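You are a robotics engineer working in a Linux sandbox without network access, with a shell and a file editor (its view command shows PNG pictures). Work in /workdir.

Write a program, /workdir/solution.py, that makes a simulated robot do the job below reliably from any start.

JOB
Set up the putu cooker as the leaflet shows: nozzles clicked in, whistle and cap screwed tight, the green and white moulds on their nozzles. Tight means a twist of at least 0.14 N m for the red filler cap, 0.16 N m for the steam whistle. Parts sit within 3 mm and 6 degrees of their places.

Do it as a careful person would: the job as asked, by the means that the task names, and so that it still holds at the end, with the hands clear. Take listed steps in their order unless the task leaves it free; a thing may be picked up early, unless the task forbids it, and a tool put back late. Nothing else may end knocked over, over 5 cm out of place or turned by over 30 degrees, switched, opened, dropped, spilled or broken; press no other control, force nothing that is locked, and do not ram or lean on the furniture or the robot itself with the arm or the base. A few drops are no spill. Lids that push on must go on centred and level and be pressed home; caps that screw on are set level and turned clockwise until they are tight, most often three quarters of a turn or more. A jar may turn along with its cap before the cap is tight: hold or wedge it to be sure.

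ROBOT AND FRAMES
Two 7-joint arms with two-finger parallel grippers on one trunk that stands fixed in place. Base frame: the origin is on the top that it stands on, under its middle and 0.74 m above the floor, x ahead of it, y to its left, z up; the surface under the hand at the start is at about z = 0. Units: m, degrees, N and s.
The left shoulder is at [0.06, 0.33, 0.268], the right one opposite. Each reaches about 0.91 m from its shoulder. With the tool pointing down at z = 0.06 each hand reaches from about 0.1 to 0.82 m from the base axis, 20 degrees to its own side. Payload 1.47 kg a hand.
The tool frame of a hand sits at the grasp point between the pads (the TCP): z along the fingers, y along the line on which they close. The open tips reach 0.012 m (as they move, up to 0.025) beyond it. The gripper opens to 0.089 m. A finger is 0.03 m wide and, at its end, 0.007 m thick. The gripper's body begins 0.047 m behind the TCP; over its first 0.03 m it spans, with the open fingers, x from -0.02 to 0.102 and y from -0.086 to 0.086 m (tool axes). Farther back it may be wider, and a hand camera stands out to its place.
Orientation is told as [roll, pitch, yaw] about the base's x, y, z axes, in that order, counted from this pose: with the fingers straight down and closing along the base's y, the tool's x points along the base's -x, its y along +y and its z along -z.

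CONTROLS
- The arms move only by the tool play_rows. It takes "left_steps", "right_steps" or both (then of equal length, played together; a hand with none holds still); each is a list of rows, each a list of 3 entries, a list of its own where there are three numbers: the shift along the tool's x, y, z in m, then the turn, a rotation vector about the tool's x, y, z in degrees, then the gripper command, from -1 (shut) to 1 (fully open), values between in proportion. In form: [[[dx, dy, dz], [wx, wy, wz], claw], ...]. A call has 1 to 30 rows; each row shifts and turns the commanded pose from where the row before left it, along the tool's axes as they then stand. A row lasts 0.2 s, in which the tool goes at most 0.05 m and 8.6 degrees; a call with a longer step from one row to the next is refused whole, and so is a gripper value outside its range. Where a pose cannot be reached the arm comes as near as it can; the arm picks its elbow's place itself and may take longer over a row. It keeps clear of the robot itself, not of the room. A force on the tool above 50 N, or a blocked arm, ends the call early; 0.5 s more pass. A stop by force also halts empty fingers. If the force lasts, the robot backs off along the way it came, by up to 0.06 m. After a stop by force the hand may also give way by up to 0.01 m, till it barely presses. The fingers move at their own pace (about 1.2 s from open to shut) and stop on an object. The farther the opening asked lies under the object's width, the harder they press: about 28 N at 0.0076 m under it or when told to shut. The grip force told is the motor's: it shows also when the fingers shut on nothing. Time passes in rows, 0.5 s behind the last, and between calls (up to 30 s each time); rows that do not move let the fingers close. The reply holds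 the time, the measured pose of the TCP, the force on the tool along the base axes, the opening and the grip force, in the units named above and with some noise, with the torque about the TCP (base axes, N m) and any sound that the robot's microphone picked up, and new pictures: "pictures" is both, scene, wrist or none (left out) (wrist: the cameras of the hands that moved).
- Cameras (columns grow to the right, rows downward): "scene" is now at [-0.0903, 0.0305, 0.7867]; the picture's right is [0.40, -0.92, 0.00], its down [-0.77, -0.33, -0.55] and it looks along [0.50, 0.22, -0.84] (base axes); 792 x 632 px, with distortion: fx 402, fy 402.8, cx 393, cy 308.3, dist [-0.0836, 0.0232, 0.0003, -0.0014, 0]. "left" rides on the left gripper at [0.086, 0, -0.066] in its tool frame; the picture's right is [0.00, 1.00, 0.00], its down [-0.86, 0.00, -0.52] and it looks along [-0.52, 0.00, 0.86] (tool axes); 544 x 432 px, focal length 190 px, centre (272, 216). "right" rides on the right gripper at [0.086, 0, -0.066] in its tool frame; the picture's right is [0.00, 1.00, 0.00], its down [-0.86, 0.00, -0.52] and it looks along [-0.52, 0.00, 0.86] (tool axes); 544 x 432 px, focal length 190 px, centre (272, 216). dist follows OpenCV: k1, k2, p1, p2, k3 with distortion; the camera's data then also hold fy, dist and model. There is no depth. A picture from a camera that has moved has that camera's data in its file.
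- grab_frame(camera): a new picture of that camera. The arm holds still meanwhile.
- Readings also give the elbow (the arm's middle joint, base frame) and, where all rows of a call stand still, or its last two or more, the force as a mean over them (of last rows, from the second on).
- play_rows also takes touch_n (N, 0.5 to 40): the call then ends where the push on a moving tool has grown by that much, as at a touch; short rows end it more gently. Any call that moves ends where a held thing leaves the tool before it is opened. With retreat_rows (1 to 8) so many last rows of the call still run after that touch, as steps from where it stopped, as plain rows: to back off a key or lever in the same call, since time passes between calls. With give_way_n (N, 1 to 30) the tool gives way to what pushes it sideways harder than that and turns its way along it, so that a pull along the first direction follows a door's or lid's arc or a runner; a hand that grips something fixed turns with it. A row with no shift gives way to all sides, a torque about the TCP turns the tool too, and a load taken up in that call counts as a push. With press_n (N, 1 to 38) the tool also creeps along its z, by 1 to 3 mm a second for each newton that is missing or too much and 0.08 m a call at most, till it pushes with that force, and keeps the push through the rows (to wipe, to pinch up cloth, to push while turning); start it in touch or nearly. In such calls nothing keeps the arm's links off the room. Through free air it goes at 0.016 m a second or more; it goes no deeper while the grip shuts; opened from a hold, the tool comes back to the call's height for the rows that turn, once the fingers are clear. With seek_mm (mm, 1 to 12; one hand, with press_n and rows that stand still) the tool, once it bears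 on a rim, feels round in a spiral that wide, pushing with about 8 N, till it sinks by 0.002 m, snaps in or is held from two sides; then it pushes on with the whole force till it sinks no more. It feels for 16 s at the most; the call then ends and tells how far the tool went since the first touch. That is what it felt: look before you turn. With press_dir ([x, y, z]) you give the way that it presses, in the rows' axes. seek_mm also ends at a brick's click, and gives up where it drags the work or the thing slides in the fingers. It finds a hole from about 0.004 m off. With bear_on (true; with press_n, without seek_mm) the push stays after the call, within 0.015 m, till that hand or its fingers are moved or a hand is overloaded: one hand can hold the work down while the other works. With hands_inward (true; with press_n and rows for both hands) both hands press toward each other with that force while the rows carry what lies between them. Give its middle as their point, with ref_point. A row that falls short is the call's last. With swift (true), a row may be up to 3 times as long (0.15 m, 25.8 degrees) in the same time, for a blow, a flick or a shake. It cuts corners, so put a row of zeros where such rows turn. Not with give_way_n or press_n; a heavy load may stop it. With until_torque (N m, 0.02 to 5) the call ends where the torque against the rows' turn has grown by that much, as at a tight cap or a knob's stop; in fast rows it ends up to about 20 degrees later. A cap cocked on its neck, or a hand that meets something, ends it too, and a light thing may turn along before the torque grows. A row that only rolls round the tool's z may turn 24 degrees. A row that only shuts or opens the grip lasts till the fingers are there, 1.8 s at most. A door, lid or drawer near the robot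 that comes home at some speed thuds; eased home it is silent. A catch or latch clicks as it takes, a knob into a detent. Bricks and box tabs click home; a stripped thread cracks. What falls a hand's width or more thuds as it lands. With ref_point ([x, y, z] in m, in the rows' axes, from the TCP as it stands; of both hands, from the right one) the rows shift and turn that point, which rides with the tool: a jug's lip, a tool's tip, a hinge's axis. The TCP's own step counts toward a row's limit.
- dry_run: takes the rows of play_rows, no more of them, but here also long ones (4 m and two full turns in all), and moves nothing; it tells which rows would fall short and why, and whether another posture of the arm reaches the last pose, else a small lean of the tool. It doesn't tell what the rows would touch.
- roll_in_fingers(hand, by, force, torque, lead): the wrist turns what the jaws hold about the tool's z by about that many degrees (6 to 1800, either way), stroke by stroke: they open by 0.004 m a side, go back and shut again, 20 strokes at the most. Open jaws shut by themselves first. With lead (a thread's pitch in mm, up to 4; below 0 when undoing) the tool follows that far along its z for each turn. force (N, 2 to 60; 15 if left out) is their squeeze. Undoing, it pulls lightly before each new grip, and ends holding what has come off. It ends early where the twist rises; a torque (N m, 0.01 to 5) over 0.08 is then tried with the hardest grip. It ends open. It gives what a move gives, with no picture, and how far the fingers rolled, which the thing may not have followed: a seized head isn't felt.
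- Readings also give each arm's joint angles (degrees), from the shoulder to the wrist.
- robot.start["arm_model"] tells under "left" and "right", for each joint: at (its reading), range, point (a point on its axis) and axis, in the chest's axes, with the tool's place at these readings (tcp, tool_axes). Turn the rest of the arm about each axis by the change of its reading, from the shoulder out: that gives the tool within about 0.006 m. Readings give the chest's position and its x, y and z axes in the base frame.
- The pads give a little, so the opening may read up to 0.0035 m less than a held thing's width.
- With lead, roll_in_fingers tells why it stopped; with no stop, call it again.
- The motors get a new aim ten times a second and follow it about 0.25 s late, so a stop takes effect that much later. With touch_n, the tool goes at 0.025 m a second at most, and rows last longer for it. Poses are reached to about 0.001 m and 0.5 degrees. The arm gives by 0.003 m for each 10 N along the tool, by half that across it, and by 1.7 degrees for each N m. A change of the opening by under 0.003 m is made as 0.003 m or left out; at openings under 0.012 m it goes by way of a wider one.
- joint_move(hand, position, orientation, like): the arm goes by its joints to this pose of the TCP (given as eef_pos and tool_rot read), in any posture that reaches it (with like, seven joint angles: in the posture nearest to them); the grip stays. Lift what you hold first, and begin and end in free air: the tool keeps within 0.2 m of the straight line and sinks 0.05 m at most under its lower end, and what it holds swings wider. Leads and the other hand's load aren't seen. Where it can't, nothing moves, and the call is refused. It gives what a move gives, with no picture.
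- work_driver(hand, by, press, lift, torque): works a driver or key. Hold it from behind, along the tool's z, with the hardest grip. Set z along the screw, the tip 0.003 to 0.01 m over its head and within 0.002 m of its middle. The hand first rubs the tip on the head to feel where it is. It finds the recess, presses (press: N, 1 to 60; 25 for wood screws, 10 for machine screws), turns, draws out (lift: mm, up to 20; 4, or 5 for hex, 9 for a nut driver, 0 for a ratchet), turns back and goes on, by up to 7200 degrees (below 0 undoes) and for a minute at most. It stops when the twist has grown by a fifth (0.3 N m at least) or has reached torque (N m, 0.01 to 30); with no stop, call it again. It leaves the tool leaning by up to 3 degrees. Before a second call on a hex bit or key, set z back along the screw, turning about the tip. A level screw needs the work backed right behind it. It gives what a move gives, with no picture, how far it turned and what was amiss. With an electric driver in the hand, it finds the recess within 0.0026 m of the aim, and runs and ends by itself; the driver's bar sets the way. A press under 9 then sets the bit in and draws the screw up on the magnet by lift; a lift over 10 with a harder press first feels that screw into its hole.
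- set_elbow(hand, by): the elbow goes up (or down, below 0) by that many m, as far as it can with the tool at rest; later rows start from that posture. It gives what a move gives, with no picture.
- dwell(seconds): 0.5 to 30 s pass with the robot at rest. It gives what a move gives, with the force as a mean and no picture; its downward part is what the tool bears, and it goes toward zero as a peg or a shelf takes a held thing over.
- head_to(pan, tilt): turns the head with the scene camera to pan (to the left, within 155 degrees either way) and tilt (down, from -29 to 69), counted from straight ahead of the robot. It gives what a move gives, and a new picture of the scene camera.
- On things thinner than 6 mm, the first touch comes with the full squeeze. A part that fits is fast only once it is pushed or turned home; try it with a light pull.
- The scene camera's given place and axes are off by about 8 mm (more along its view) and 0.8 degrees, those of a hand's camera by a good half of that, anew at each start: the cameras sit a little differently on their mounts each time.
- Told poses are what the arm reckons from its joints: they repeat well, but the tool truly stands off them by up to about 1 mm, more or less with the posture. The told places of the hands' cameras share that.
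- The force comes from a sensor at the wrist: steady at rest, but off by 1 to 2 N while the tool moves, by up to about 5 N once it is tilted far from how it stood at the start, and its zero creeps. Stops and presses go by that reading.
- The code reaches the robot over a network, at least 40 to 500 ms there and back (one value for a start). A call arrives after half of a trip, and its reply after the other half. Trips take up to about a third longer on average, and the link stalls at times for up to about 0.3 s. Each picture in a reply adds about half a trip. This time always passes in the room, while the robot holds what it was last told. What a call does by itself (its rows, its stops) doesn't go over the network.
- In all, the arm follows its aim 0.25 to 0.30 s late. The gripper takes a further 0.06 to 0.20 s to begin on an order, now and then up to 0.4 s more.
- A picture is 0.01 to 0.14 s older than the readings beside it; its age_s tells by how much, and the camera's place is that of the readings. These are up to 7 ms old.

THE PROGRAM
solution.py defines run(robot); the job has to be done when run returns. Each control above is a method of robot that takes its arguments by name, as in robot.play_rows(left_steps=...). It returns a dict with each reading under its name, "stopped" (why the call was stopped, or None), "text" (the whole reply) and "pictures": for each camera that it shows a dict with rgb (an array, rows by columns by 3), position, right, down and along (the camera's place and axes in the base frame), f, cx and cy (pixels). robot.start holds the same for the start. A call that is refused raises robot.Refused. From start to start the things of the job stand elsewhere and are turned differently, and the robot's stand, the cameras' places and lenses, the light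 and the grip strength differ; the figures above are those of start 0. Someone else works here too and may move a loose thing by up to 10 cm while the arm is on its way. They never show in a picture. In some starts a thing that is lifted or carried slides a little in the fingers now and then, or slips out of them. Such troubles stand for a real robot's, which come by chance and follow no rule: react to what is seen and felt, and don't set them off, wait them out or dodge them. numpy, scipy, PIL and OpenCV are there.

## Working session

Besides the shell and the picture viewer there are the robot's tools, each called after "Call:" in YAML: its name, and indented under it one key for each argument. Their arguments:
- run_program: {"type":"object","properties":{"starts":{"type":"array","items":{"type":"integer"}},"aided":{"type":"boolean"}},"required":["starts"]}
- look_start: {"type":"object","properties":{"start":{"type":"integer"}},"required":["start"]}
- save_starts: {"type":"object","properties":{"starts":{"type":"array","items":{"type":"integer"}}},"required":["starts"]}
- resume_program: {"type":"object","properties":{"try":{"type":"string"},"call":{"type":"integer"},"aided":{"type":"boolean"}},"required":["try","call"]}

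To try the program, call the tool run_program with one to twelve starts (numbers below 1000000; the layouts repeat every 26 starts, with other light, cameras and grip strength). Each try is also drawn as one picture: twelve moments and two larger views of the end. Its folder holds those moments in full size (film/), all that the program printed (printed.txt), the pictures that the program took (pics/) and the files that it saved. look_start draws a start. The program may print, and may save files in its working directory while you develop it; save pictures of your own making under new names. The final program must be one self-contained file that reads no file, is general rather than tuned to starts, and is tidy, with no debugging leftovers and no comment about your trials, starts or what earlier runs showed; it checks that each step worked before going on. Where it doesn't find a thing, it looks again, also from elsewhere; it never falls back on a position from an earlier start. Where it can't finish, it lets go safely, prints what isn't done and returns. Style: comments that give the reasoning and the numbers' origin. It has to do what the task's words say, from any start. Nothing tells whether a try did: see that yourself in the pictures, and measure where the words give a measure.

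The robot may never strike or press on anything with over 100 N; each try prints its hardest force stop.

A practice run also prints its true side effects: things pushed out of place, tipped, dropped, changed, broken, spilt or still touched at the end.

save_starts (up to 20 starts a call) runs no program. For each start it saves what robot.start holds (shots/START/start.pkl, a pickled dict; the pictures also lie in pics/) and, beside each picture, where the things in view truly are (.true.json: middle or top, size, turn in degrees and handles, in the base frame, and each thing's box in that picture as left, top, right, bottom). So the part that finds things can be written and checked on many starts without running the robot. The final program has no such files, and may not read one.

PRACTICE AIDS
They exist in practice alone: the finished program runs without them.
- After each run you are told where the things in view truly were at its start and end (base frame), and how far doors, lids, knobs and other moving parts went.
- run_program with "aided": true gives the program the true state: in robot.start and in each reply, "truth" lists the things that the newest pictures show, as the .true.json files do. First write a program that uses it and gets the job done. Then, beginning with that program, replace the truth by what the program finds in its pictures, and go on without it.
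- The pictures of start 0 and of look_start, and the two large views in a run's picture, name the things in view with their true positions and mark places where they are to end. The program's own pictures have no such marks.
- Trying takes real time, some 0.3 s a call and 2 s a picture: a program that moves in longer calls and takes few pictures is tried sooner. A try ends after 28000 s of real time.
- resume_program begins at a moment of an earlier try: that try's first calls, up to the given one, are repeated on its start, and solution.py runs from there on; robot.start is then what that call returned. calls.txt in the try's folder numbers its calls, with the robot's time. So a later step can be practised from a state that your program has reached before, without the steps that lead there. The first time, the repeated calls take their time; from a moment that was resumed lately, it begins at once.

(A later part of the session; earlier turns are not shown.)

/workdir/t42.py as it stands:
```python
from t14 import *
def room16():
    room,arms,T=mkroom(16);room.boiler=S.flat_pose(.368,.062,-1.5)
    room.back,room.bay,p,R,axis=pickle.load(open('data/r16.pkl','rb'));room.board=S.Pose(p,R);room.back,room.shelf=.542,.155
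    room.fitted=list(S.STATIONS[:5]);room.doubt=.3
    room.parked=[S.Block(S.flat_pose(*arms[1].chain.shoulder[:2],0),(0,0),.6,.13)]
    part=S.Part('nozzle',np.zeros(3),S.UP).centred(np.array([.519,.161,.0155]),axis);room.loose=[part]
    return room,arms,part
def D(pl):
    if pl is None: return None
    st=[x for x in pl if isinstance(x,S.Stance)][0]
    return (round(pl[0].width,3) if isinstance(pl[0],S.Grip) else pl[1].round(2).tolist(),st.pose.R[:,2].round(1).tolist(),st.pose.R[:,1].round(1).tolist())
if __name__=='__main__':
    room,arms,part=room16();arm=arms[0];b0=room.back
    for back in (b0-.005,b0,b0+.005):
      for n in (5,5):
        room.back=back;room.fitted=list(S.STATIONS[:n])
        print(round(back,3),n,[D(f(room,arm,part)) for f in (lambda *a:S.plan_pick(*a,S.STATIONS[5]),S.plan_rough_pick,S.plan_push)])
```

```bash
cd /workdir && cat src/f_room.py src/g_survey.py
```

```text
# ---------------------------------------------------------------- keeping clear

def box_distance(offsets, half):
    """Signed distance from a box with these half sizes, for offsets from its middle."""
    beyond = np.abs(offsets) - half
    return np.linalg.norm(np.maximum(beyond, 0), axis=-1) + np.minimum(beyond.max(-1), 0)


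@dataclass(frozen=True, eq=False)
class Block:
    """A box that reaches its height above and below its base, grown by a radius."""
    base: Pose
    half: tuple
    height: float
    radius: float = 0.

    def distance(self, points):
        return box_distance((points - self.base.p) @ self.base.R, [*self.half, self.height]) - self.radius

    def corners(self):
        return self.base.apply(lattice(*[[-h, h] for h in self.half], [0, self.height]))

    def edges(self):
        """Points 8 mm apart along its edges above the top, which could cut into the side of the hand."""
        ends = combinations(lattice(*[[-h, h] for h in (*self.half, self.height)]), 2)
        lines = [np.linspace(a, b, int(math.dist(a, b) / .008) + 2) for a, b in ends if (a != b).sum() == 1]
        points = self.base.apply(np.vstack(lines))
        return points[points[:, 2] > .001]


def hand_boxes(width, held=None):
    """The hand as boxes (low corner, high corner) in the tool frame; it is symmetric in y."""
    knuckle = width / 2 + .042
    boxes = [(block.min(0), block.max(0)) for block in finger_blocks(width)[3:]]
    boxes += [((-.020, -knuckle, -.085), (.022, knuckle, -.047)),      # palm
              ((-.040, -.050, -.170), (.040, .050, -.077)),            # motor
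              ((.020, -.032, -.130), (.104, .032, -.047))]             # camera
    if held:
        boxes.append((held.cloud().min(0), held.cloud().max(0)))
    return np.array(boxes)


def hand_distance(boxes, points):
    """The least distance of each row of points (tool frame) from the hand."""
    folded = points.astype(np.float32)
    folded[..., 1] = np.abs(folded[..., 1])
    return np.min([box_distance(folded - (low + high) / 2, (high - low) / 2).min(-1)
                   for low, high in boxes.astype(np.float32)], axis=0)


class Room:
    """What is known to stand on the top."""

    def __init__(self, shoulders):
        # The arms' columns and the head's pole, as they measure in the pictures.
        self.robot = [Block(flat_pose(*s[:2], 0), (0, 0), .28, .065) for s in shoulders]
        self.robot.append(Block(flat_pose(-.03, 0, 0), (.03, 0), .85, .06))
        # The robot itself keeps the middle of a finger up to 0.082 from a column's axis, as dry_run tells.
        self.guards = [Block(flat_pose(*s[:2], 0), (0, 0), .04, .082) for s in shoulders]
        self.parked = []        # the room that it keeps round the parked arm
        self.boiler = self.board = self.tray = None     # their poses
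        self.back = None        # the x at which the shelves and the leaflet begin
        self.shelf = None       # the y at which the left shelf begins
        self.loose = []
        self.fitted = []        # parts on the boiler, in its frame
        self.doubt, self.dice = 0., np.random.default_rng(0)    # to vary the plans after a setback

    def forget(self, part):
        self.loose = [other for other in self.loose if not other.same(part)]

    def on_boiler(self):
        return [part.moved(self.boiler) for part in FITTINGS + self.fitted] if self.boiler else []

    def pegs(self):
        return [upright("peg", xy, BOARD_Z).moved(self.board) for xy in PEGS] if self.board else []

    def supports(self):
        """The flat things that a part may lie on."""
        sizes = ((self.boiler, LID_HALF, LID_Z), (self.board, BOARD_HALF, BOARD_Z), (self.tray, TRAY_HALF, TRAY_Z))
        return [Block(*size) for size in sizes if size[0]]

    def shelves(self):
        """The shelves in detail. Till a setback, one plain wall stands for them and the leaflet."""
        middles, halves = SHELVES.mean(1), np.ptp(SHELVES, axis=1) / 2
        return [Block(flat_pose(self.back, self.shelf, 0).shifted(middle), half[:2], half[2])
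                for middle, half in zip(middles, halves) if self.doubt and self.shelf is not None]

    def blocks(self):
        blocks = self.robot + self.parked + self.supports() + self.shelves()
        if self.boiler:
            blocks.append(Block(self.boiler, (BOILER_HALF[0], .04), LID_Z - .012))      # the handles
        if self.back:
            lean, left_end = (LEAFLET_LEAN, self.shelf + .03) if self.shelves() else (0, 2)
            front = Pose(np.array([self.back, left_end, 0]), turn([0, 1, 0], lean))
            blocks.append(Block(front @ flat_pose(1, -2, 0), (1, 2), FURNITURE_Z / math.cos(math.radians(lean))))
            blocks.append(Block(flat_pose(self.back + 1.15, 0, 0), (1, 2), FURNITURE_Z + .1))   # the wall
        return blocks

    def cloud(self, without=None):
        parts = [part for part in self.loose + self.pegs() + self.on_boiler() if not part.same(without)]
        boxes = self.supports() + self.shelves() + ([Block(self.tray, TRAY_HALF, TRAY_RIM_Z)] if self.tray else [])
        return np.vstack([np.empty((0, 3))] + [part.cloud() for part in parts] + [box.edges() for box in boxes])

    def ground(self, xy):
        """The height of the surface at this place."""
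        return max([b.height for b in self.supports() if b.distance(np.array([xy[0], xy[1], 0])) < 0] + [0.])

    def hidden(self, view, point, kind, without=None):
        """The pixels of a view that tell nothing about a part of this kind at this point.

        That is what stands before it, and what has its colour, since no edge shows against that.
        """
        way = view.camera.p - point
        masks = [part for part in self.loose + self.pegs() + self.on_boiler() if not part.same(without)
                 and (COLOURS.get(part.kind) == COLOURS[kind] or (part.centre - point) @ way > 0)]
        sight = point + np.outer(np.linspace(.2, 1, 20), way)
        walls = [Block(block.base, (.05, .05), block.height) for block in self.robot] + self.supports()
        return view.cover(masks, [wall.corners() for wall in walls
                                  if wall.height > point[2] + .02 and wall.distance(sight).min() < .02])

    def clearance(self, p, R, width, held=None, without=None):
        """The gap between the hand and everything else, for rows of tool poses; 0.03 at the most."""
        boxes = hand_boxes(width, held)
        corners = np.vstack([lattice(*box.T) for box in boxes])
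        corners = np.vstack([corners, corners * [1, -1, 1]])
        points = p[:, None] + corners @ R.transpose(0, 2, 1)
        gap = np.minimum(points[..., 2].min(1), .03)
        for block in self.blocks():
            gap = np.minimum(gap, block.distance(points).min(1))
        for guard in self.guards:
            gap = np.minimum(gap, guard.distance(p[:, None] + (corners * [0, 1, 1]) @ R.transpose(0, 2, 1)).min(1))
        cloud, free = self.cloud(without), np.flatnonzero(gap > 0)
        for first in range(0, len(free), 40):
            rows = free[first:first + 40]
            span = points[rows].reshape(-1, 3)
            near = cloud[((cloud > span.min(0) - .03) & (cloud < span.max(0) + .03)).all(1)]
            if len(near):
                gap[rows] = np.minimum(gap[rows], hand_distance(boxes, (near - p[rows, None]) @ R[rows]))
        return gap

    def arm_clearance(self, chain, joints):
        """The same for the forearm and the wrist, taken as balls 0.06 in radius."""
        tcp, R, points, _ = chain.forward(joints)
        balls = np.stack([points[:, 3], (points[:, 3] + points[:, 5]) / 2, points[:, 5], points[:, 6],
                          tcp - .2 * R[:, :, 2]], 1)
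        return np.min([balls[..., 2]] + [block.distance(balls) for block in self.blocks()], axis=(0, 2)) - .06

    def reach(self, chain, p, R, flipped, ways=()):
        """Joint angles for rows of tool poses, from which the tool can also go straight by each of the ways.

        NaN where the arm can't do that or has no room.
        """
        joints = chain.solve(p, R, chain.seeds(p, R, flipped))
        for ends in [joints] + [chain.follow(joints, p + way, R) for way in ways]:
            found = np.isfinite(ends[:, 0])
            if found.any():
                found[found] = self.arm_clearance(chain, ends[found]) > .005
            joints[~found] = np.nan
        return joints


# ---------------------------------------------------------------- getting about

def between(start, end, step):
    """Postures from start (left out) to end, no joint turning by more than step from one to the next."""
    return np.linspace(start, end, 1 + max(1, math.ceil(np.max(np.abs(end - start) / step))))[1:]


def spare_room(room, arm, postures):
    """What is left of the gap round the hand and the arm in these postures, beyond a margin of 25 mm."""
    p, R = arm.chain.forward(postures)[:2]
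    return np.minimum(room.clearance(p, R, arm.width, arm.held) - .025, room.arm_clearance(arm.chain, postures))


def widens(spare):
    """For each point of a path, whether it has the margin or at least as much room as any point before it."""
    return spare >= np.minimum(np.maximum.accumulate(spare) - .002, 0)


def exits(room, arm, joints):
    """Straight ways from a posture into free air: (cost, shift, posture at the end), the cheapest first.

    They run up, back along the tool, or up at a slant. Staying in the posture counts as one of them.
    """
    pose = arm.chain.pose(joints)
    directions = np.array([UP, -pose.R[:, 2]] + [direction(50, azimuth) for azimuth in range(0, 360, 45)])
    lengths, path = np.arange(0, .201, .01), [np.tile(joints, (len(directions), 1))]
    for length in lengths[1:]:
        path.append(arm.chain.follow(path[-1], pose.p + length * directions, pose.R))
    found = []
    for way, postures in zip(directions, np.stack(path, 1)):
        spare = spare_room(room, arm, postures[np.isfinite(postures[:, 0])])
        found += [(lengths[k] + .2 * (1 - way[2]), lengths[k] * way, postures[k]) for k in (2, 4, 7, 10, 14, 20)
                  if k < len(spare) and spare[k] >= 0 and widens(spare[:k]).all()]
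    return [(0, 0 * UP, joints)] + sorted(found, key=lambda entry: entry[0])[:14]


def route(room, arm, start, goal, height, cramped=False):
    """The postures by which to swing from start to goal with the margin to spare, or None.

    It may rise to a height, if one is given. Between cramped ends it is enough that the gap
    widens from either end till it has that margin.
    """
    over_start, over_goal = arm.chain.raised(start, height), arm.chain.raised(goal, height)
    for stops in [[]] + [[over_start], [over_goal], [over_start, over_goal]] * (height > 0):
        stops = [start, *stops, goal]
        spare = spare_room(room, arm, np.vstack([start] + [between(a, b, 4) for a, b in zip(stops, stops[1:])]))
        if (widens(spare) | widens(spare[::-1])[::-1] if cramped else spare >= 0).all():
            # In short legs the robot's own path can't stray far from the checked one.
            return np.vstack([between(a, b, [60, 30, 60, 30, 45, 40, 120]) for a, b in zip(stops, stops[1:])])
    return None


def plan_travel(room, arm, joints):
    """The way to a posture: a straight shift out, the postures to swing by, and whether a straight way in follows.

    A part is carried as low as can be, so that it doesn't fall far if it should slip.
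    """
    legs = route(room, arm, arm.joints, joints, 0 if arm.held else .37)
    if legs is not None:
        return 0 * UP, legs, False
    ends = sorted(product(exits(room, arm, arm.joints), exits(room, arm, joints)),
                  key=lambda pair: pair[0][0] + pair[1][0])
    manners = [(0, False), (.26, False)] * bool(arm.held) + [(.37, False), (.37, True)]
    for manner, ((_, out, start), (_, back, goal)) in product(manners, ends):
        legs = route(room, arm, start, goal, *manner)
        if legs is not None:
            return out, legs, back.any()
    raise Setback("there is no free way for the arm")


def travel(room, arm, joints):
    """Bring the arm to a posture without touching anything."""
    (out, legs, way_in), target = plan_travel(room, arm, joints), arm.chain.pose(joints)
    arrived = (not out.any() or arm.shift(out)) and all(arm.swing(leg) for leg in legs)
    if not (arrived and (not way_in or arm.line(target))):
        raise Setback(f"the arm was stopped on its way: {arm.stopped}")
    if np.linalg.norm(arm.pose.p - target.p) > .004:
        arm.aim = arm.pose
        raise Setback("the arm fell short")


def park(room, arm):
    """Turn an arm out to its own side, with the tool 0.44 out and 0.37 high.

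    Its upper arm then stands upright, and the robot keeps the other arm about 0.13 from that.
    """
    rest = np.array([math.copysign(100, arm.chain.shoulder[1]) * arm.chain.axes[0, 2], -7, 0, 104, 0, 83, 0])
    room.parked = []
    if np.abs(arm.joints - rest).max() > 3:
        travel(room, arm, rest)
    room.parked = [Block(flat_pose(*arm.chain.shoulder[:2], 0), (0, 0), .6, .13)]


def outlooks(room, arm, point, distance, count, slant, face):
    """Postures in which the hand camera sees a point, from sides as different as can be.

    The ray to the point leans by slant from the tool's z; at 22 it passes above the fingers. The
    tool points down if it can; it leans for a point close to the shoulder or far from it, or to
    see an upright face whose normal is given.
    """
    outward = unit((point - arm.chain.shoulder if face is None else face) * [1, 1, 0])
    choices = lattice(np.arange(0, 360, 15), [0, 15, 30, -15, -30], [1, 1.25, 1.6])
    R = np.array([turn(np.cross(UP, outward), lean) @ turn(UP, yaw) @ TOOL_DOWN for yaw, lean, _ in choices])
    rays = R @ direction(slant, 180)
    p = point - rays * distance * choices[:, 2:] - R @ HAND_CAMERA
    joints = room.reach(arm.chain, p, R, flipped=False)
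    cost = np.abs(choices[:, 1]) / 40 + choices[:, 2] - 1 + np.abs(joints[:, 6]) / 3000
    cost += room.doubt * room.dice.random(len(cost)) / 2 + (0 if face is None else 5 * rays @ face)
    cost[~(room.clearance(p, R, arm.width, arm.held) > .029) | np.isnan(cost) | (rays[:, 2] > -.55)] = np.inf
    chosen = []
    while len(chosen) < count and np.isfinite(cost).any():
        chosen.append(cost.argmin())
        cost = cost + 2 * np.exp(-np.linalg.norm(R[:, :, 0] - R[chosen[-1], :, 0], axis=1) / .7)
        cost[chosen[-1]] = np.inf
    return sorted(joints[chosen], key=lambda posture: posture[6] * (1 if arm.joints[6] < 0 else -1))


def look(room, arm, point, distance, count, slant=22, face=None):
    """Views of a point from up to count sides."""
    views = []
    for posture in outlooks(room, arm, point, distance, count, slant, face):
        try:
            travel(room, arm, posture)
        except Setback:
            continue
        views.append(arm.view())
    return views


# ---------------------------------------------------------------- finding the board and the parts

def flattened(views, images, xs, ys, z):
    """The mean of the views' images on the level z, and how many views show each cell."""
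    seen = [view.rectified(image, xs, ys, z) for view, image in zip(views, images)]
    count = sum(known.astype(np.float32) for _, known in seen)
    return sum(values * known for values, known in seen) / np.maximum(count, 1), count


def find_board(views, centre, reach, yaws):
    """The pose of the wooden rectangle with no wood round it, or None."""
    xs, ys = grid_about(centre, reach + .2)
    wood, _ = flattened(views, [view.wood for view in views], xs, ys, BOARD_Z)
    inner = np.round(np.multiply(BOARD_HALF, 2 / CELL)).astype(int)[::-1] | 1
    outer, best = inner + 20, (.45, None)
    for yaw in yaws:
        # Resample so that the board's axes run along the rows and columns.
        R, middle = turn(UP, yaw)[:2, :2], (np.array(wood.shape) - 1) / 2
        warp = np.column_stack([R[::-1, ::-1], (middle - R @ middle)[::-1]])
        turned = cv2.warpAffine(wood, warp, wood.shape[::-1], flags=cv2.INTER_LINEAR | cv2.WARP_INVERSE_MAP)
        within, around = (cv2.boxFilter(turned, -1, tuple(size), normalize=False) for size in (inner, outer))
        score = within / inner.prod() - (around - within) / (outer.prod() - inner.prod())
        cell = np.unravel_index(score.argmax(), score.shape)
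        if score[cell] > best[0]:
            best = score[cell], flat_pose(*([xs[0], ys[0]] + (R @ (cell - middle) + middle) * CELL), yaw)
    if best[1] is None:
        return None

    def paleness(board):
        """The pegs are paler than the board, and stand on one half of it."""
        rims = board.apply(np.vstack([circle(.008, PROFILES["peg"][-1, 1] + BOARD_Z, 12) + [*xy, 0] for xy in PEGS]))
        return sum((sample(view.grey, view.project(rims)) * view.shows(rims)).sum()
                   / max(view.shows(rims).sum(), 1) for view in views)

    return max(best[1], best[1] @ flat_pose(0, 0, 180), key=paleness)


def find_shelf(views, board):
    """An x that lies 12 mm before the shelf behind the board, and a y 5 mm to the right of it; or None.

    Laid flat, wood that stands higher shows farther from the camera, so the nearest wood behind
    the board is the foot of the shelf.
    """
    xs, ys = grid_about(board.p + [.35, -.05, 0], (.2, .4))
    wood, _ = flattened(views, [view.wood for view in views], xs, ys, 0)
    off_board = Block(board, BOARD_HALF, BOARD_Z).distance(lattice(xs, ys, [0])).reshape(wood.shape) > .025
    solid = cv2.morphologyEx(((wood > .45) & off_board).astype(np.uint8), cv2.MORPH_OPEN, np.ones((5, 5), np.uint8))
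    rows = np.flatnonzero(solid.any(1))
    return (xs[rows[0]] - .012, ys[solid[rows[0]:rows[0] + 20].any(0)][0] - .005) if len(rows) else None


def find_tray(parts):
    """The tray's pose from the moulds, which stand in it in a square 0.08 wide; None if they don't."""
    feet = np.array([part.foot[:2] for part in parts if part.kind == "mould" and part.tilt < 10]).reshape(-1, 2)
    for a, b in combinations(feet, 2):
        if abs(math.dist(a, b) - .08 * math.sqrt(2)) < .008:
            return flat_pose(*(a + b) / 2, math.degrees(math.atan2(*(b - a)[::-1])) + 45)
    return None


def dough_at(part, views, hidden):
    """The colour of the dough that the views show at the mould's top; "" if they show none there."""
    disc = part.pose.apply(np.vstack([circle(r, part.height, 12) for r in (.003, .006, .009)]))
    votes = {"": .4}
    for view, mask in zip(views, hidden):
        if unit(view.camera.p - part.top) @ part.axis > .35 and view.shows(disc, mask).all():
            uv = view.project(disc)
            green = sample(view.green, uv)
            # White dough is about as bright as the top; the mould's open foot is dark or yellow.
            bright = ramp(sample(view.grey, uv) / np.median(view.grey), .6, .9)
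            white = bright * (1 - sample(view.brass, uv)) * (1 - green)
            for name, share in (("green", green.mean()), ("white", white.mean())):
                votes[name] = max(votes.get(name, 0), share)
    return max(votes, key=votes.get)


def finished(room, part, views, hidden):
    """A fitted part set exactly upright if it nearly is, with its dough; and its support.

    A part that would float or be sunk into what it lies on has no support.
    """
    score = support(part, views, hidden)[0]
    if part.kind == "mould":
        ends = [part, part.centred(part.centre, -part.axis)]
        ends = [replace(end, dough=dough_at(end, views, hidden)) for end in ends]
        part = max(ends, key=lambda end: (bool(end.dough), end.axis[2] > .5))
        part = replace(part, dough=part.dough or ends[0].dough)
    if part.tilt < 10:
        level = fit_part(part.centred(part.centre, UP), views, hidden, (3, 2), slack=(.02,) * 3 + (0,) * 3)
        level_score = support(level, views, hidden)[0]
        if level_score > score - .08:
            part, score = level, level_score
    points = part.rings(8)
    gap = np.min([points[..., 2]] + [block.distance(points) for block in room.supports()])
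    return part, score if -.008 < gap < .02 else 0.


def refit(room, part, views):
    """A known part, fitted anew; its support and the number of views that show its place."""
    hidden = [room.hidden(view, part.centre, part.kind, part) for view in views]
    count = support(part, views, hidden)[1]
    if count < 2:
        return part, 0., count
    fit, score = finished(room, fit_part(part, views, hidden), views, hidden)
    return replace(fit, dough=fit.dough or part.dough), score, count


def colour_spots(room, views, centre, reach):
    """Places at which all views show a part's colour that no known part explains: (score, point, colour)."""
    xs, ys = (values[::2] for values in grid_about(centre, reach))
    known = [part for part in room.loose + room.pegs() + room.on_boiler() if part.kind not in ("socket", "neck")]
    free = [1 - view.cover(known) for view in views]
    ground = np.zeros(len(xs) * len(ys))
    for block in room.supports():
        ground[block.distance(lattice(xs, ys, [0])) < 0] = block.height
    # The shelf's wood looks much like bamboo, so look under its edge only after a setback.
    spots, farthest = [], room.back + (.04 if room.doubt else .02)
    for colour, height in product(("red", "yellow"), (.010, .020, .032)):
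        points = np.column_stack([lattice(xs, ys), ground + height])
        total = count = 0
        for view, unexplained in zip(views, free):
            image = view.red if colour == "red" else np.maximum(view.brass, view.bamboo)
            shown = view.shows(points, 1 - unexplained)
            total, count = total + sample(image, view.project(points)) * shown, count + shown
        score = np.where((count >= 2) & (points[:, 0] < farthest), total / np.maximum(count + .3, 1), 0)
        score = cv2.blur(score.reshape(len(xs), len(ys)).astype(np.float32), (3, 3))
        peak = ((score >= grown(score, 3)) & (score > .5)).ravel()
        spots += [(value, point, colour) for value, point in zip(score.ravel()[peak], points[peak])]
    return sorted(spots, key=lambda spot: -spot[0])


def identify(room, views, point, colour):
    """The part that best explains a spot of colour, and its support."""
    views = sorted((v for v in views if v.shows(point[None])[0]), key=lambda v: -v.scale(point))[:4]
    ground, best = room.ground(point), (None, 0.)
    for kind in (kind for kind in SEAT_Z if COLOURS[kind] == colour):
        hidden = [room.hidden(view, point, kind) for view in views]
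        levels = ground + np.arange(.014 if kind == "mould" else .004, .043, .003)
        part, _ = match_part(kind, views, hidden, point, .024 if kind == "mould" else .018, levels)
        best = max(best, finished(room, part, views, hidden), key=lambda entry: entry[1])
    return best


def notice(room, views, centre, reach):
    """Bring the list of loose parts up to date within reach of a place. Returns those seen there now."""
    def refit_all(least):
        seen = []
        for part in [p for p in room.loose if (np.abs(p.centre - centre)[:2] < reach).all()]:
            fit, score, count = refit(room, part, views)
            if count >= 2:
                room.loose.remove(part)
            if score > least:
                room.loose.append(fit)
                seen.append(fit)
        return seen

    refit_all(.55)
    tried = []
    for _ in range(16):
        spots = [spot for spot in colour_spots(room, views, centre, reach)
                 if all(np.linalg.norm((spot[1] - point)[:2]) > .015 for point in tried)]
        if not spots:
            break
        tried.append(spots[0][1])
        part, score = identify(room, views, *spots[0][1:])
        if score > .35 and all(np.linalg.norm(part.centre - other.centre) > .015 for other in room.loose):
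            # A piece of it may have passed for a smaller part before.
            room.loose = [other for other in room.loose if not part.encloses(other.centre)] + [part]
    # Parts that hide each other fit better now that all of them are known.
    return refit_all(.45)
```

```bash
cd /workdir && cat src/h_plan.py; cat dev.py ed.py t60.py
```

```text
# ---------------------------------------------------------------- planning a grasp

# The straight stretches that the pads may hold: (from this height, to this, the width that the
# fingers read there, whether the part can be fitted when held so).
HOLDS = {"cap": [(0, .0163, .0368, True)],
         "whistle": [(0, .0134, .0252, True), (.020, .040, .0150, True)],
         "nozzle": [(.016, .028, .0228, True), (.0135, .0153, .0396, False)],
         "mould": [(.040, .0706, .0360, True)]}
# The tilts in which a part may be let go on a flat place: it then stays, or falls into its nearest rest.
RELAY_TILTS = {"cap": (0, 20, 90), "whistle": (95,), "nozzle": (35, 50), "mould": (0, 90)}
RELAY_COST = 3.5    # as much as working with the tool leaning by 75 degrees
STROKE = 100        # a turn that roll_in_fingers makes forwards only
SPARE = .012        # the fingers come open by this much more than the part's width
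RUN_UP = .075       # the straight way along the tool's z to a grasp: longer than the whistle
RISE = .06          # the straight way up from where a part is taken or put
SLIDE = .035        # how far the boiler may be slid aside, once: a thing may end up to 0.05 out of place
SLIDE_GAP, SLIDE_OPENING = .005, .07    # the fingers' distance from it before and after that, and their opening


@dataclass(frozen=True, eq=False)
class Grip:
    """A way to hold a part: where it is in the tool frame, between pads that close across its axis.

    In a rough grip the part sits as it happens to, and can only be put down again.
    """
    held: Part
    width: float
    fits: bool
    cost: float = 0.
    rough: bool = False

    @property
    def pitch(self):
        """The angle between the part's axis and the tool's; above 0 where its top leans to the camera."""
        return math.degrees(math.atan2(self.held.axis[0], -self.held.axis[2]))


@dataclass(frozen=True, eq=False)
class Stance:
    """A pose of the tool at work, and the posture for it."""
    pose: Pose
    joints: np.ndarray

    def posture(self, chain, way):
        """The posture with the tool shifted by way."""
        joints = chain.follow(self.joints, self.pose.shifted(way).p[None], self.pose.R)[0]
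        if np.isnan(joints[0]):
            raise Setback("the arm can't come straight to its work")
        return joints


@lru_cache(maxsize=None)
def grips_for(kind):
    """The grips at each pitch between tool and part: the firmest one, and the shallowest ones.

    The line of contact has to lie well inside the pads, and the rest of the part outside the hand.
    """
    grips = []
    for (low, high, width, fits), pitch in product(HOLDS[kind], range(-180, 180, 10)):
        axis, length, tip = direction(180 - pitch, 0), high - low, tip_depth(width)
        cloud = Part(kind, -axis * (low + high) / 2, axis).cloud(.003)
        line = np.outer(np.linspace(-.5, .5, 21) * length, axis)
        found = {}
        for depth, side in product((.001, .0025, .004, .006, .008, .011, .014), (0, -.005, .005, -.010, .010)):
            middle = np.array([side, 0, tip - depth])
            inset = np.minimum(.015 - np.abs(line[:, 0] + side), depth - line[:, 2])
            share = np.mean(inset > .002)
            if inset.max() < .0039 or share * length < min(.005, .9 * length):
                continue
            if hand_distance(hand_boxes(width + .004), cloud + middle) < .001:
                continue
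            cost = 1 - share + max(0, 1 - inset.max() / .008) + abs(side) / .03
            grip = Grip(Part(kind, middle - axis * (low + high) / 2, axis), width, fits, cost)
            found.setdefault(side, grip)
            found["firmest"] = min(found.get("firmest", grip), grip, key=lambda grip: grip.cost)
        grips += list(dict.fromkeys(found[key] for key in ("firmest", -.010, 0, .010) if key in found))
    return grips


def axial_grip(kind, width, tips):
    """The grip with the tool on the part's axis and the fingertips at this height over its foot."""
    return Grip(Part(kind, np.array([0, 0, tip_depth(width) + tips]), -UP), width, True)


# For turning, the tips stay 3 mm or more above the lid to the end. For pressing, they stand on
# the nozzle's flange, 2 mm clear of its dome on either side.
FASTENING = {"cap": axial_grip("cap", .0368, .0045), "whistle": axial_grip("whistle", .0252, .0025),
             "nozzle": axial_grip("nozzle", .0268, .0153)}


def poses_round(held, part, rolls):
    """The tool poses in which the held part is where part is, rolled about its axis from level jaws."""
    def frame(axis, jaws):
        jaws = unit(jaws - axis * (jaws @ axis))
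        return np.column_stack([np.cross(jaws, axis), jaws, axis])

    level = np.cross(UP, part.axis) if 1 < part.tilt < 179 else np.array([0., 1, 0])
    R = (Rotation.from_rotvec(np.outer(np.radians(rolls), part.axis)).as_matrix()
         @ frame(part.axis, level) @ frame(held.axis, np.array([0., 1, 0])).T)
    return part.foot - R @ held.foot, R


def aligned(tool, held, part):
    """The pose, turned as little as can be from the tool's, in which the held part is where part is."""
    axis = tool.R @ held.axis
    R = turn(unit(np.cross(axis, part.axis)), angle_between(axis, part.axis)) @ tool.R
    return Pose(part.foot - R @ held.foot, R)


def rate(room, arm, p, R, width, part, taking, onward=(RISE / 2 * UP, RISE * UP)):
    """Costs and postures for rows of tool poses at work on a part; the cost is infinite where it can't be.

    The hand has to come along its z if it is taking the part, and to go on by each onward shift.
    It is cheaper the less it leans and the more room it has. 1.5 mm covers what the fits may be off.
    """
    lean = np.degrees(np.arccos(np.clip(-R[:, 2, 2], -1, 1)))
    cost, joints = np.where(lean < 88, (lean / 40) ** 2, np.inf), np.full((len(p), 7), np.nan)
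    ways = [np.tile(way, (len(p), 1)) for way in onward] + [-RUN_UP * R[:, :, 2]] * taking
    for way in [0 * p] + ways:
        rows = np.flatnonzero(np.isfinite(cost))
        if len(rows):
            gap = room.clearance((p + way)[rows], R[rows], width + SPARE, without=part)
            cost[rows] += np.where(gap > .0015, 3 * np.exp(-np.maximum(gap, 0) / .003), np.inf)
    for flipped in (False, True):
        rows = np.flatnonzero(np.isfinite(cost) & np.isnan(joints[:, 0]))
        if len(rows):
            joints[rows] = room.reach(arm.chain, p[rows], R[rows], flipped, [way[rows] for way in ways])
            cost[rows] += 2.5 * flipped
    cost[np.isnan(joints[:, 0])] = np.inf
    return cost, joints


class Options:
    """All stances for some grips on a part in some poses; the arrays run by grip, pose and roll."""

    def __init__(self, room, arm, grips, parts, taking, rolls=range(0, 360, 15)):
        self.grips, shape = grips, (len(grips), len(parts), len(rolls))
        self.p, self.R = np.zeros(shape + (3,)), np.zeros(shape + (3, 3))
        self.cost, self.joints = np.zeros(shape), np.zeros(shape + (7,))
        for (i, grip), (j, part) in product(enumerate(grips), enumerate(parts)):
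            self.p[i, j], self.R[i, j] = poses_round(grip.held, part, np.array(rolls))
        for width in {grip.width for grip in grips}:
            rows = np.array([grip.width == width for grip in grips])
            cost, joints = rate(room, arm, self.p[rows].reshape(-1, 3), self.R[rows].reshape(-1, 3, 3),
                                width, parts[0], taking)
            self.cost[rows], self.joints[rows] = cost.reshape(-1, *shape[1:]), joints.reshape(-1, *shape[1:], 7)
        # A second try should not just repeat the first.
        self.cost += room.doubt * room.dice.random(shape)

    @property
    def least(self):
        """Each grip's least cost."""
        return self.cost.min((1, 2), initial=np.inf)

    def stance(self, row):
        """The cheapest stance for the grip in this row."""
        best = (row, *np.unravel_index(self.cost[row].argmin(), self.cost.shape[1:]))
        return Stance(Pose(self.p[best], self.R[best]), self.joints[best])


def fitting_options(room, arm, grips, station):
    """Stances at a station. The camera should stand over the lid: it sees best what is beneath it."""
    part = station.at_height(REST_Z[station.kind]).moved(room.boiler)
    options = Options(room, arm, grips, [part], False)
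    options.cost += .3 * (1 - options.R[..., 0] @ unit((room.boiler.p - part.foot) * [1, 1, 0]))
    for cost, grip in zip(options.cost, grips):
        cost += abs(grip.pitch) / 60 + max(0, -15 - grip.pitch) / 10 if grip.fits else np.inf
    return options


def free_spots(room, arm, part):
    """Flat places between a part and the boiler, on the board if may be, easy to reach and with 55 mm free."""
    xs, ys = np.arange(room.back - .43, room.back - .12, .02), room.boiler.p[1] + np.arange(-.42, .42, .02)
    spots = np.array([[x, y, room.ground((x, y))] for x, y in product(xs, ys)])
    free = cKDTree(room.cloud(part)[:, :2]).query(spots[:, :2])[0]
    radius = np.linalg.norm((spots - arm.chain.shoulder)[:, :2], axis=1)
    cost = np.linalg.norm(spots - part.foot, axis=1) + np.linalg.norm(spots - room.boiler.p, axis=1)
    cost += np.abs(radius - .4) + .2 * (spots[:, 2] != BOARD_Z)
    cramped = np.min([block.distance(spots) for block in room.guards + room.robot], axis=0) < .19
    cost[(free < .055) | ~np.isin(spots[:, 2], (0, BOARD_Z)) | cramped] = np.inf
    chosen = []
    while len(chosen) < 3 and np.isfinite(cost).any():
        chosen.append(spots[cost.argmin()])
        cost[np.linalg.norm(spots - chosen[-1], axis=1) < .1] = np.inf
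    return chosen


def relay_options(room, arm, grips, part, station):
    """Stances that put a part down in a free place; their costs include taking it from there to its station."""
    poses = []
    for spot, tilt in product(free_spots(room, arm, part), RELAY_TILTS[part.kind]):
        for azimuth in range(0, 360, 30 if tilt else 90):
            pose = part.centred(spot, direction(max(tilt, 1.5), azimuth))
            poses.append(pose.at_height(pose.foot[2] + spot[2] - pose.rings()[..., 2].min()))
    # The part itself comes first, so that it isn't taken for an obstacle.
    options = Options(room, arm, grips, [part] + poses, False, (0, 180))
    known = [grip for grip in grips_for(part.kind) if grip.fits and -20 <= grip.pitch <= 80]
    onward = fitting_options(room, arm, known, station).least + [grip.cost for grip in known]
    picks = Options(room, arm, known, [part] + poses, True, (0, 180)).cost.min(2)
    # Where no grip would do from there, a further relay has to follow.
    later = np.minimum((picks + onward[:, None]).min(0), [12 + pose.tilt / 10 for pose in [part] + poses])
    options.cost += np.append(np.inf, RELAY_COST + later[1:])[:, None]
    return options


def plan_pick(room, arm, part, station):
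    """The grip and the stance in which to take a part, all the way to its station reckoned in; or None."""
    picks = Options(room, arm, grips_for(part.kind), [part], True)
    rows = np.flatnonzero(np.isfinite(picks.least))
    grips = [picks.grips[row] for row in rows]
    cost = picks.least[rows] + [grip.cost for grip in grips] + plan_places(room, arm, grips, part, station)[0]
    return (grips[cost.argmin()], picks.stance(rows[cost.argmin()])) if np.isfinite(cost).any() else None


def orientations(room, *angles):
    """The tool's axes on a lattice of rolls, pitches and yaws; after a setback, anywhere between its points."""
    points = lattice(*angles) + 0.
    if room.doubt:
        points += room.dice.uniform(-.5, .5, points.shape) * [steps.step for steps in angles]
    return Rotation.from_euler("xyz", points, degrees=True).as_matrix() @ TOOL_DOWN


def rough_picks(room, arm, part, cloud):
    """For each opening, the best grip and stance in which the pads just close on these points of a part.

    Narrow, deep and central grips are the safer ones.
    """
    tools = orientations(room, range(-20, 21, 10), range(-75, 76, 15), range(0, 360, 15))
    middle, jaws = cloud.mean(0), tools[:, :, 1]
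    across = (cloud - middle) @ jaws.T
    widths, offsets = np.ceil(np.ptp(across, axis=0) / .007) * .007, (across.max(0) + across.min(0)) / 2
    # A long part would slew out of pads that meet it at a slant. End to end, they need all of it between them.
    slant = np.abs(jaws @ part.axis)
    square = (part.height < .05) | (slant < .35) | ((slant > .97) & (widths > part.height) & (widths < .08))
    for width in np.unique(widths[square]):
        rows, side, depth = lattice(np.flatnonzero(square & (widths == width)), [-.008, 0, .008], [.002, .006, .01]).T
        R, shifts = tools[rows.astype(int)], np.column_stack([side, offsets[rows.astype(int)], depth])
        shifts[:, 2] -= tip_depth(width)
        p = middle + (R @ shifts[..., None])[..., 0]
        advance = tip_depth(width - .004) - tip_depth(width + SPARE)    # of the tips as they shut
        cost, joints = rate(room, arm, p + advance * R[:, :, 2], R, width, part, True, ())
        cost += (width - 2 * depth + np.abs(side) + math.dist(middle, part.centre)) / .01
        best = (cost + room.doubt * room.dice.random(len(cost))).argmin()
        if np.isfinite(cost[best]):
            pose = Pose(p[best], R[best])
            yield Grip(part.moved(pose.inverse()), width, False, cost[best], True), Stance(pose, joints[best])


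def plan_rough_pick(room, arm, part):
    """A grip and a stance to draw a part out of a tight place, a long one also by either half; or None."""
    cloud = part.cloud()
    upper = (cloud - part.centre) @ part.axis > 0
    pieces = [cloud] + [cloud[upper], cloud[~upper]] * int(part.height > .05)
    plans = [plan for piece in pieces for plan in rough_picks(room, arm, part, piece)]
    return min(plans, key=lambda plan: plan[0].cost, default=None)


def plan_rough_place(room, arm, grip, taken):
    """The stance that puts a part down as it lay, but in a free place; failing that, the one that took it."""
    part = grip.held.moved(taken.pose)
    under = flat_pose(*part.centre[:2], 0).shifted(part.rings()[..., 2].min() * UP)
    poses = [Pose(spot, turn(UP, yaw)) @ under.inverse() @ taken.pose
             for spot in free_spots(room, arm, part) for yaw in range(0, 360, 15)]
    if not poses:
        return taken
    cost, joints = rate(room, arm, np.array([pose.p for pose in poses]), np.array([pose.R for pose in poses]),
                        grip.width, part, False)
    cost += room.doubt * room.dice.random(len(cost))
    return Stance(poses[cost.argmin()], joints[cost.argmin()]) if np.isfinite(cost).any() else taken


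def plan_push(room, arm, part):
    """A stance behind a part, and the way from there along which the fingertips push it into the open; or None."""
    cloud, others, ground = part.cloud(), cKDTree(room.cloud(part)), room.ground(part.centre)
    gauges = [lambda points: others.query(points)[0]]
    gauges += [block.distance for block in room.blocks() + room.guards if block.corners()[:, 2].max() > ground]
    R = orientations(room, range(-15, 16, 15), range(-45, 46, 15), range(0, 360, 30))
    tips = R[:, :, 2] * tip_depth(SPARE)
    tips[:, 2] = (R[:, 2] @ np.vstack(finger_blocks(SPARE)).T).min(1)
    plans = []
    for way in (direction(90, azimuth) for azimuth in range(0, 360, 15)):
        # The part may slide along what it touches, but it must not be pushed into anything, nor off the lid.
        gaps = np.array([[gauge(cloud + length * way).min() for gauge in gauges] for length in (0, .02, .04, .07)])
        if (gaps < np.minimum(gaps[0], .003) - .003).any() or room.ground(part.centre + .07 * way) < ground - .02:
            continue
        for back in (.025, .035, .05):
            p, length = np.append((part.centre - back * way)[:2], ground + .003) - tips, back + .045
            cost, joints = rate(room, arm, p, R, 0, part, True, np.outer((.25, .5, .75, 1), length * way))
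            for start in (p, p - .02 * R[:, :, 2]):
                cost[room.clearance(start, R, SPARE) < .002] = np.inf
            cost += 4 * np.abs(R[:, :, 2] @ way) - min(gaps[-1].min(), .05) / .01 + room.doubt * room.dice.random()
            best = cost.argmin()
            if np.isfinite(cost[best]):
                plans.append((cost[best], Stance(Pose(p[best], R[best]), joints[best]), length * way))
    return min(plans, key=lambda plan: plan[0])[1:] if plans else None


def plan_slide(room, arm, part):
    """A stance beside the boiler, and the way by which the fingers can slide it off a part from there; or None.

    Wide apart and square to its long side they don't turn it, and low down they don't tip it.
    """
    boiler, after = room.boiler, copy(room)
    way = boiler.R[:, 1] * math.copysign(1, (boiler.p - part.centre) @ boiler.R[:, 1])
    after.boiler, side = boiler.shifted(SLIDE * way), LID_HALF[1] + SLIDE_GAP
    swept = Block(boiler.shifted((side + SLIDE / 2) * way), (LID_HALF[0], SLIDE / 2), LID_Z)
    free = min([swept.distance(room.cloud()).min()] + [block.distance(swept.edges()).min() for block in room.blocks()])
    if free < 0 or part.centre[2] > LID_Z or Block(boiler, LID_HALF, LID_Z).distance(part.centre) > .1:
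        return None
    choices = lattice((-90, 90), (10, 25, 40), (.03, .045, .06))
    R = np.array([turn(np.cross(way, UP), lean) @ turn(UP, boiler.yaw + yaw) @ TOOL_DOWN for yaw, lean, _ in choices])
    fingers = np.vstack(finger_blocks(SLIDE_OPENING)) @ R.transpose(0, 2, 1)
    p = boiler.p - np.outer(side + (fingers @ way).max(1), way) + np.outer(choices[:, 2] - fingers[..., 2].min(1), UP)
    cost, joints = rate(room, arm, p, R, SLIDE_OPENING - SPARE, None, True, ())
    cost += rate(after, arm, p + SLIDE * way, R, SLIDE_OPENING - SPARE, None, True, ())[0] + choices[:, 2] / .03
    best = cost.argmin()
    return (Stance(Pose(p[best], R[best]), joints[best]), way) if np.isfinite(cost[best]) else None


def plan_places(room, arm, grips, part, station):
    """For each grip the cost of going on from the pick; and the options at the station and for a relay.

    A relay is only worked out where the station is hard to get at.
    """
    fitting = fitting_options(room, arm, grips, station)
    if fitting.least.min(initial=np.inf) < 2 * RELAY_COST:
        return fitting.least, fitting, None
    relay = relay_options(room, arm, grips, part, station)
    return np.minimum(fitting.least, relay.least), fitting, relay


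def plan_strokes(room, arm, grip, part):
    """The stance from which the tool has the most room to roll a stroke clockwise, and 15 degrees either way."""
    p, R = poses_round(grip.held, part, -np.arange(0, 360, 15))
    cost, joints = rate(room, arm, p, R, grip.width, part, True)
    spans = (np.arange(len(p))[:, None] + np.arange(-1, STROKE // 15 + 3)) % len(p)
    total = cost[spans].sum(1) + room.doubt * room.dice.random(len(p))
    # The wrist must not run into its stop on the way.
    total[~(np.abs(np.diff(joints[spans], axis=1)) < 20).all((1, 2))] = np.inf
    if not np.isfinite(total).any():
        raise Setback("the hand has no room to turn it")
    return Stance(Pose(p[total.argmin()], R[total.argmin()]), joints[total.argmin()])
import pickle,json,glob,types,sys,time,cv2,numpy as np
from mont import mont
np.set_printoptions(precision=4,suppress=True,linewidth=170)
S=types.ModuleType('S');sys.modules['S']=S
exec(compile(''.join(open(f).read() for f in sorted(glob.glob('/workdir/src/*.py'))),'S','exec'),S.__dict__)
from scipy.spatial.transform import Rotation as Rot
def toolpose(d,h): return S.Pose(np.array(d[h+'_eef_pos']),Rot.from_euler('xyz',d[h+'_tool_rot'],degrees=True).as_matrix()@S.TOOL_DOWN)
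def start(s): return pickle.load(open(f'/workdir/shots/{s}/start.pkl','rb'))
def truths(s):
    th={}
    for c in ['scene','left','right']:
        for t in json.load(open(f'/workdir/shots/{s}/pics/000_{c}.true.json'))['things']: th[(t['name'],tuple(t['centre']))]=t
    return list(th.values())
def bgr(v): return np.clip(v.rgb[:,:,::-1],0,255).astype(np.uint8).copy()
def overlay(v,parts,at=None,size=200,zoom=3,hid=None):
    im=cv2.resize(bgr(v),None,fx=zoom,fy=zoom,interpolation=cv2.INTER_CUBIC)
    for p in parts:
        m=v.silhouette(p,np.full(2,-(zoom-1)/2/zoom),im.shape[:2],zoom);cv2.drawContours(im,cv2.findContours(m,0,1)[0],-1,(255,255,0),1)
    m=cv2.resize(v.hidden if hid is None else hid,None,fx=zoom,fy=zoom,interpolation=0);cv2.drawContours(im,cv2.findContours(m,1,1)[0],-1,(255,0,255),1)
    if at is None: return im
    c=(v.project(at)*zoom).astype(int);return S.cut(im,c-size//2,(size,size),0)
STARTS=[1,2,3,5,7,8,10,14]
def data(s): return pickle.load(open(f'/workdir/data/D{s}.pkl','rb'))
def view(d,m=np.zeros(6)): return S.View(d['pic'],m,S.Pose(d['p'],d['R']),d['w'])
def alltruth(D):
    th={}
    for d in D:
        for t in d['truth']: th[(t['name'],tuple(np.round(t['centre'],2)))]=t
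    return list(th.values())
def one(D,n): return [t for t in alltruth(D) if t['name']==n][0]

def _part(t): return None if t is None else S.Part(*t)
def _pose(t): return None if t is None else S.Pose(*t)
def rundir(r): return glob.glob(f'/workdir/runs/{r}*')[0]
def runviews(r): return pickle.load(open(rundir(r)+'/views.pkl','rb'))
def rview(r,d):
    f=pics(r)[d['k']-1][:-4];j=json.load(open(f+'.json'))
    j['rgb']=cv2.imread(f+'.png')[:,:,::-1];return S.View(j,d['mount'],S.Pose(*d['pose']),d['w'])
def rroom(d):
    room=S.Room([np.array([.06,.33,.268]),np.array([.06,-.33,.268])]);room.boiler=_pose(d['boiler']);room.board=_pose(d['board']);room.back=d['back']
    room.loose=[_part(p) for p in d['loose']];room.fitted=[_part(p) for p in d['fitted']];return room
def pics(r): return sorted((f for f in glob.glob(rundir(r)+'/pics/*.png') if '/000_' not in f),key=lambda f:int(f.split('/')[-1].split('_')[0]))
import io
def snaps(r): return pickle.load(open(rundir(r)+'/snaps.pkl','rb'))
def loadjob(r,n):
    sn=[s for s in snaps(r) if s[0]<=n][-1]
    class U(pickle.Unpickler):
        def persistent_load(s,k): return S.STATIONS[k] if isinstance(k,int) else None if k=='robot' else getattr(S,k)
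    return U(io.BytesIO(sn[2])).load(),S.STATIONS[sn[1]]
def plan_img(room,extra=(),centre=(.3,.2),span=.5,size=700):
    im=np.full((size,size,3),255,np.uint8);k=size/2/span
    px=lambda P:np.round(np.stack([size/2-(np.asarray(P)[...,1]-centre[1])*k,size/2-(np.asarray(P)[...,0]-centre[0])*k],-1)).astype(np.int32)
    for b in room.blocks()+([S.Block(room.tray,S.TRAY_HALF,0)] if room.tray else []):
        if b.radius: cv2.circle(im,tuple(map(int,px(b.base.p))),int(b.radius*k),(90,90,90),1)
        else: cv2.polylines(im,[cv2.convexHull(px(b.corners()))],True,(90,90,90),1)
    for p in room.loose+room.pegs()+room.on_boiler():
        for q in px(p.cloud(.002)): cv2.circle(im,tuple(map(int,q)),0,{'cap':(0,0,255),'peg':(120,160,200),'mould':(0,160,0)}.get(p.kind,(0,140,200)))
    for P,c in extra: cv2.polylines(im,[cv2.convexHull(px(P))],True,c,1)
    return im
_lj=loadjob
def loadjob(r,n):
    job,st=_lj(r,n);new=S.Room([a.chain.shoulder for a in job.arms]);room=job.room;room.robot,room.guards=new.robot,new.guards
    room.parked=[S.Block(S.flat_pose(*a.chain.shoulder[:2],0),(0,0),.6,.13) for a in job.arms if a is not job.arm]
    return job,st
def sub(f,a,b):
    f='/workdir/src/'+f;s=open(f).read();assert s.count(a)==1,(f,s.count(a),a);open(f,'w').write(s.replace(a,b))
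def block(f,start,end,new):
    f='/workdir/src/'+f;s=open(f).read();i=s.index(start);j=s.index(end,i) if end else len(s);open(f,'w').write(s[:i]+new+s[j:])
from t42 import *
r='044_start79';V={d['k']:d for d in runviews(r)};ds=[V[k] for k in (266,267,268)];room=rroom(ds[0]);views=[rview(r,d) for d in ds]
part=[p for p in room.loose if p.centre[2]>.1][0];hid=[room.hidden(v,part.centre,'mould',part) for v in views]
disc=part.pose.apply(np.vstack([S.circle(q,part.height,12) for q in (.003,.006,.009)]))
print([v.shows(disc,h).mean() for v,h in zip(views,hid)],repr(S.dough_at(part,views,hid)),[S.sample(v.green,v.project(disc)).mean() for v in views])
cv2.imwrite('m.png',np.hstack([overlay(v,[part],part.centre,400,3,h) for v,h in zip(views,hid)]))
job,st=loadjob('044_start86',4990);room=job.room
for a in job.arms: print(a.hand,a is job.arm,a.pose.p,a.joints,a.width,S.spare_room(room,a,a.joints[None]))
print(room.back,room.shelf)
job,st=loadjob(r,420);room=job.room;print(room.back,room.shelf,[(p.centre,p.axis) for p in room.loose if p.kind=='nozzle'])
```

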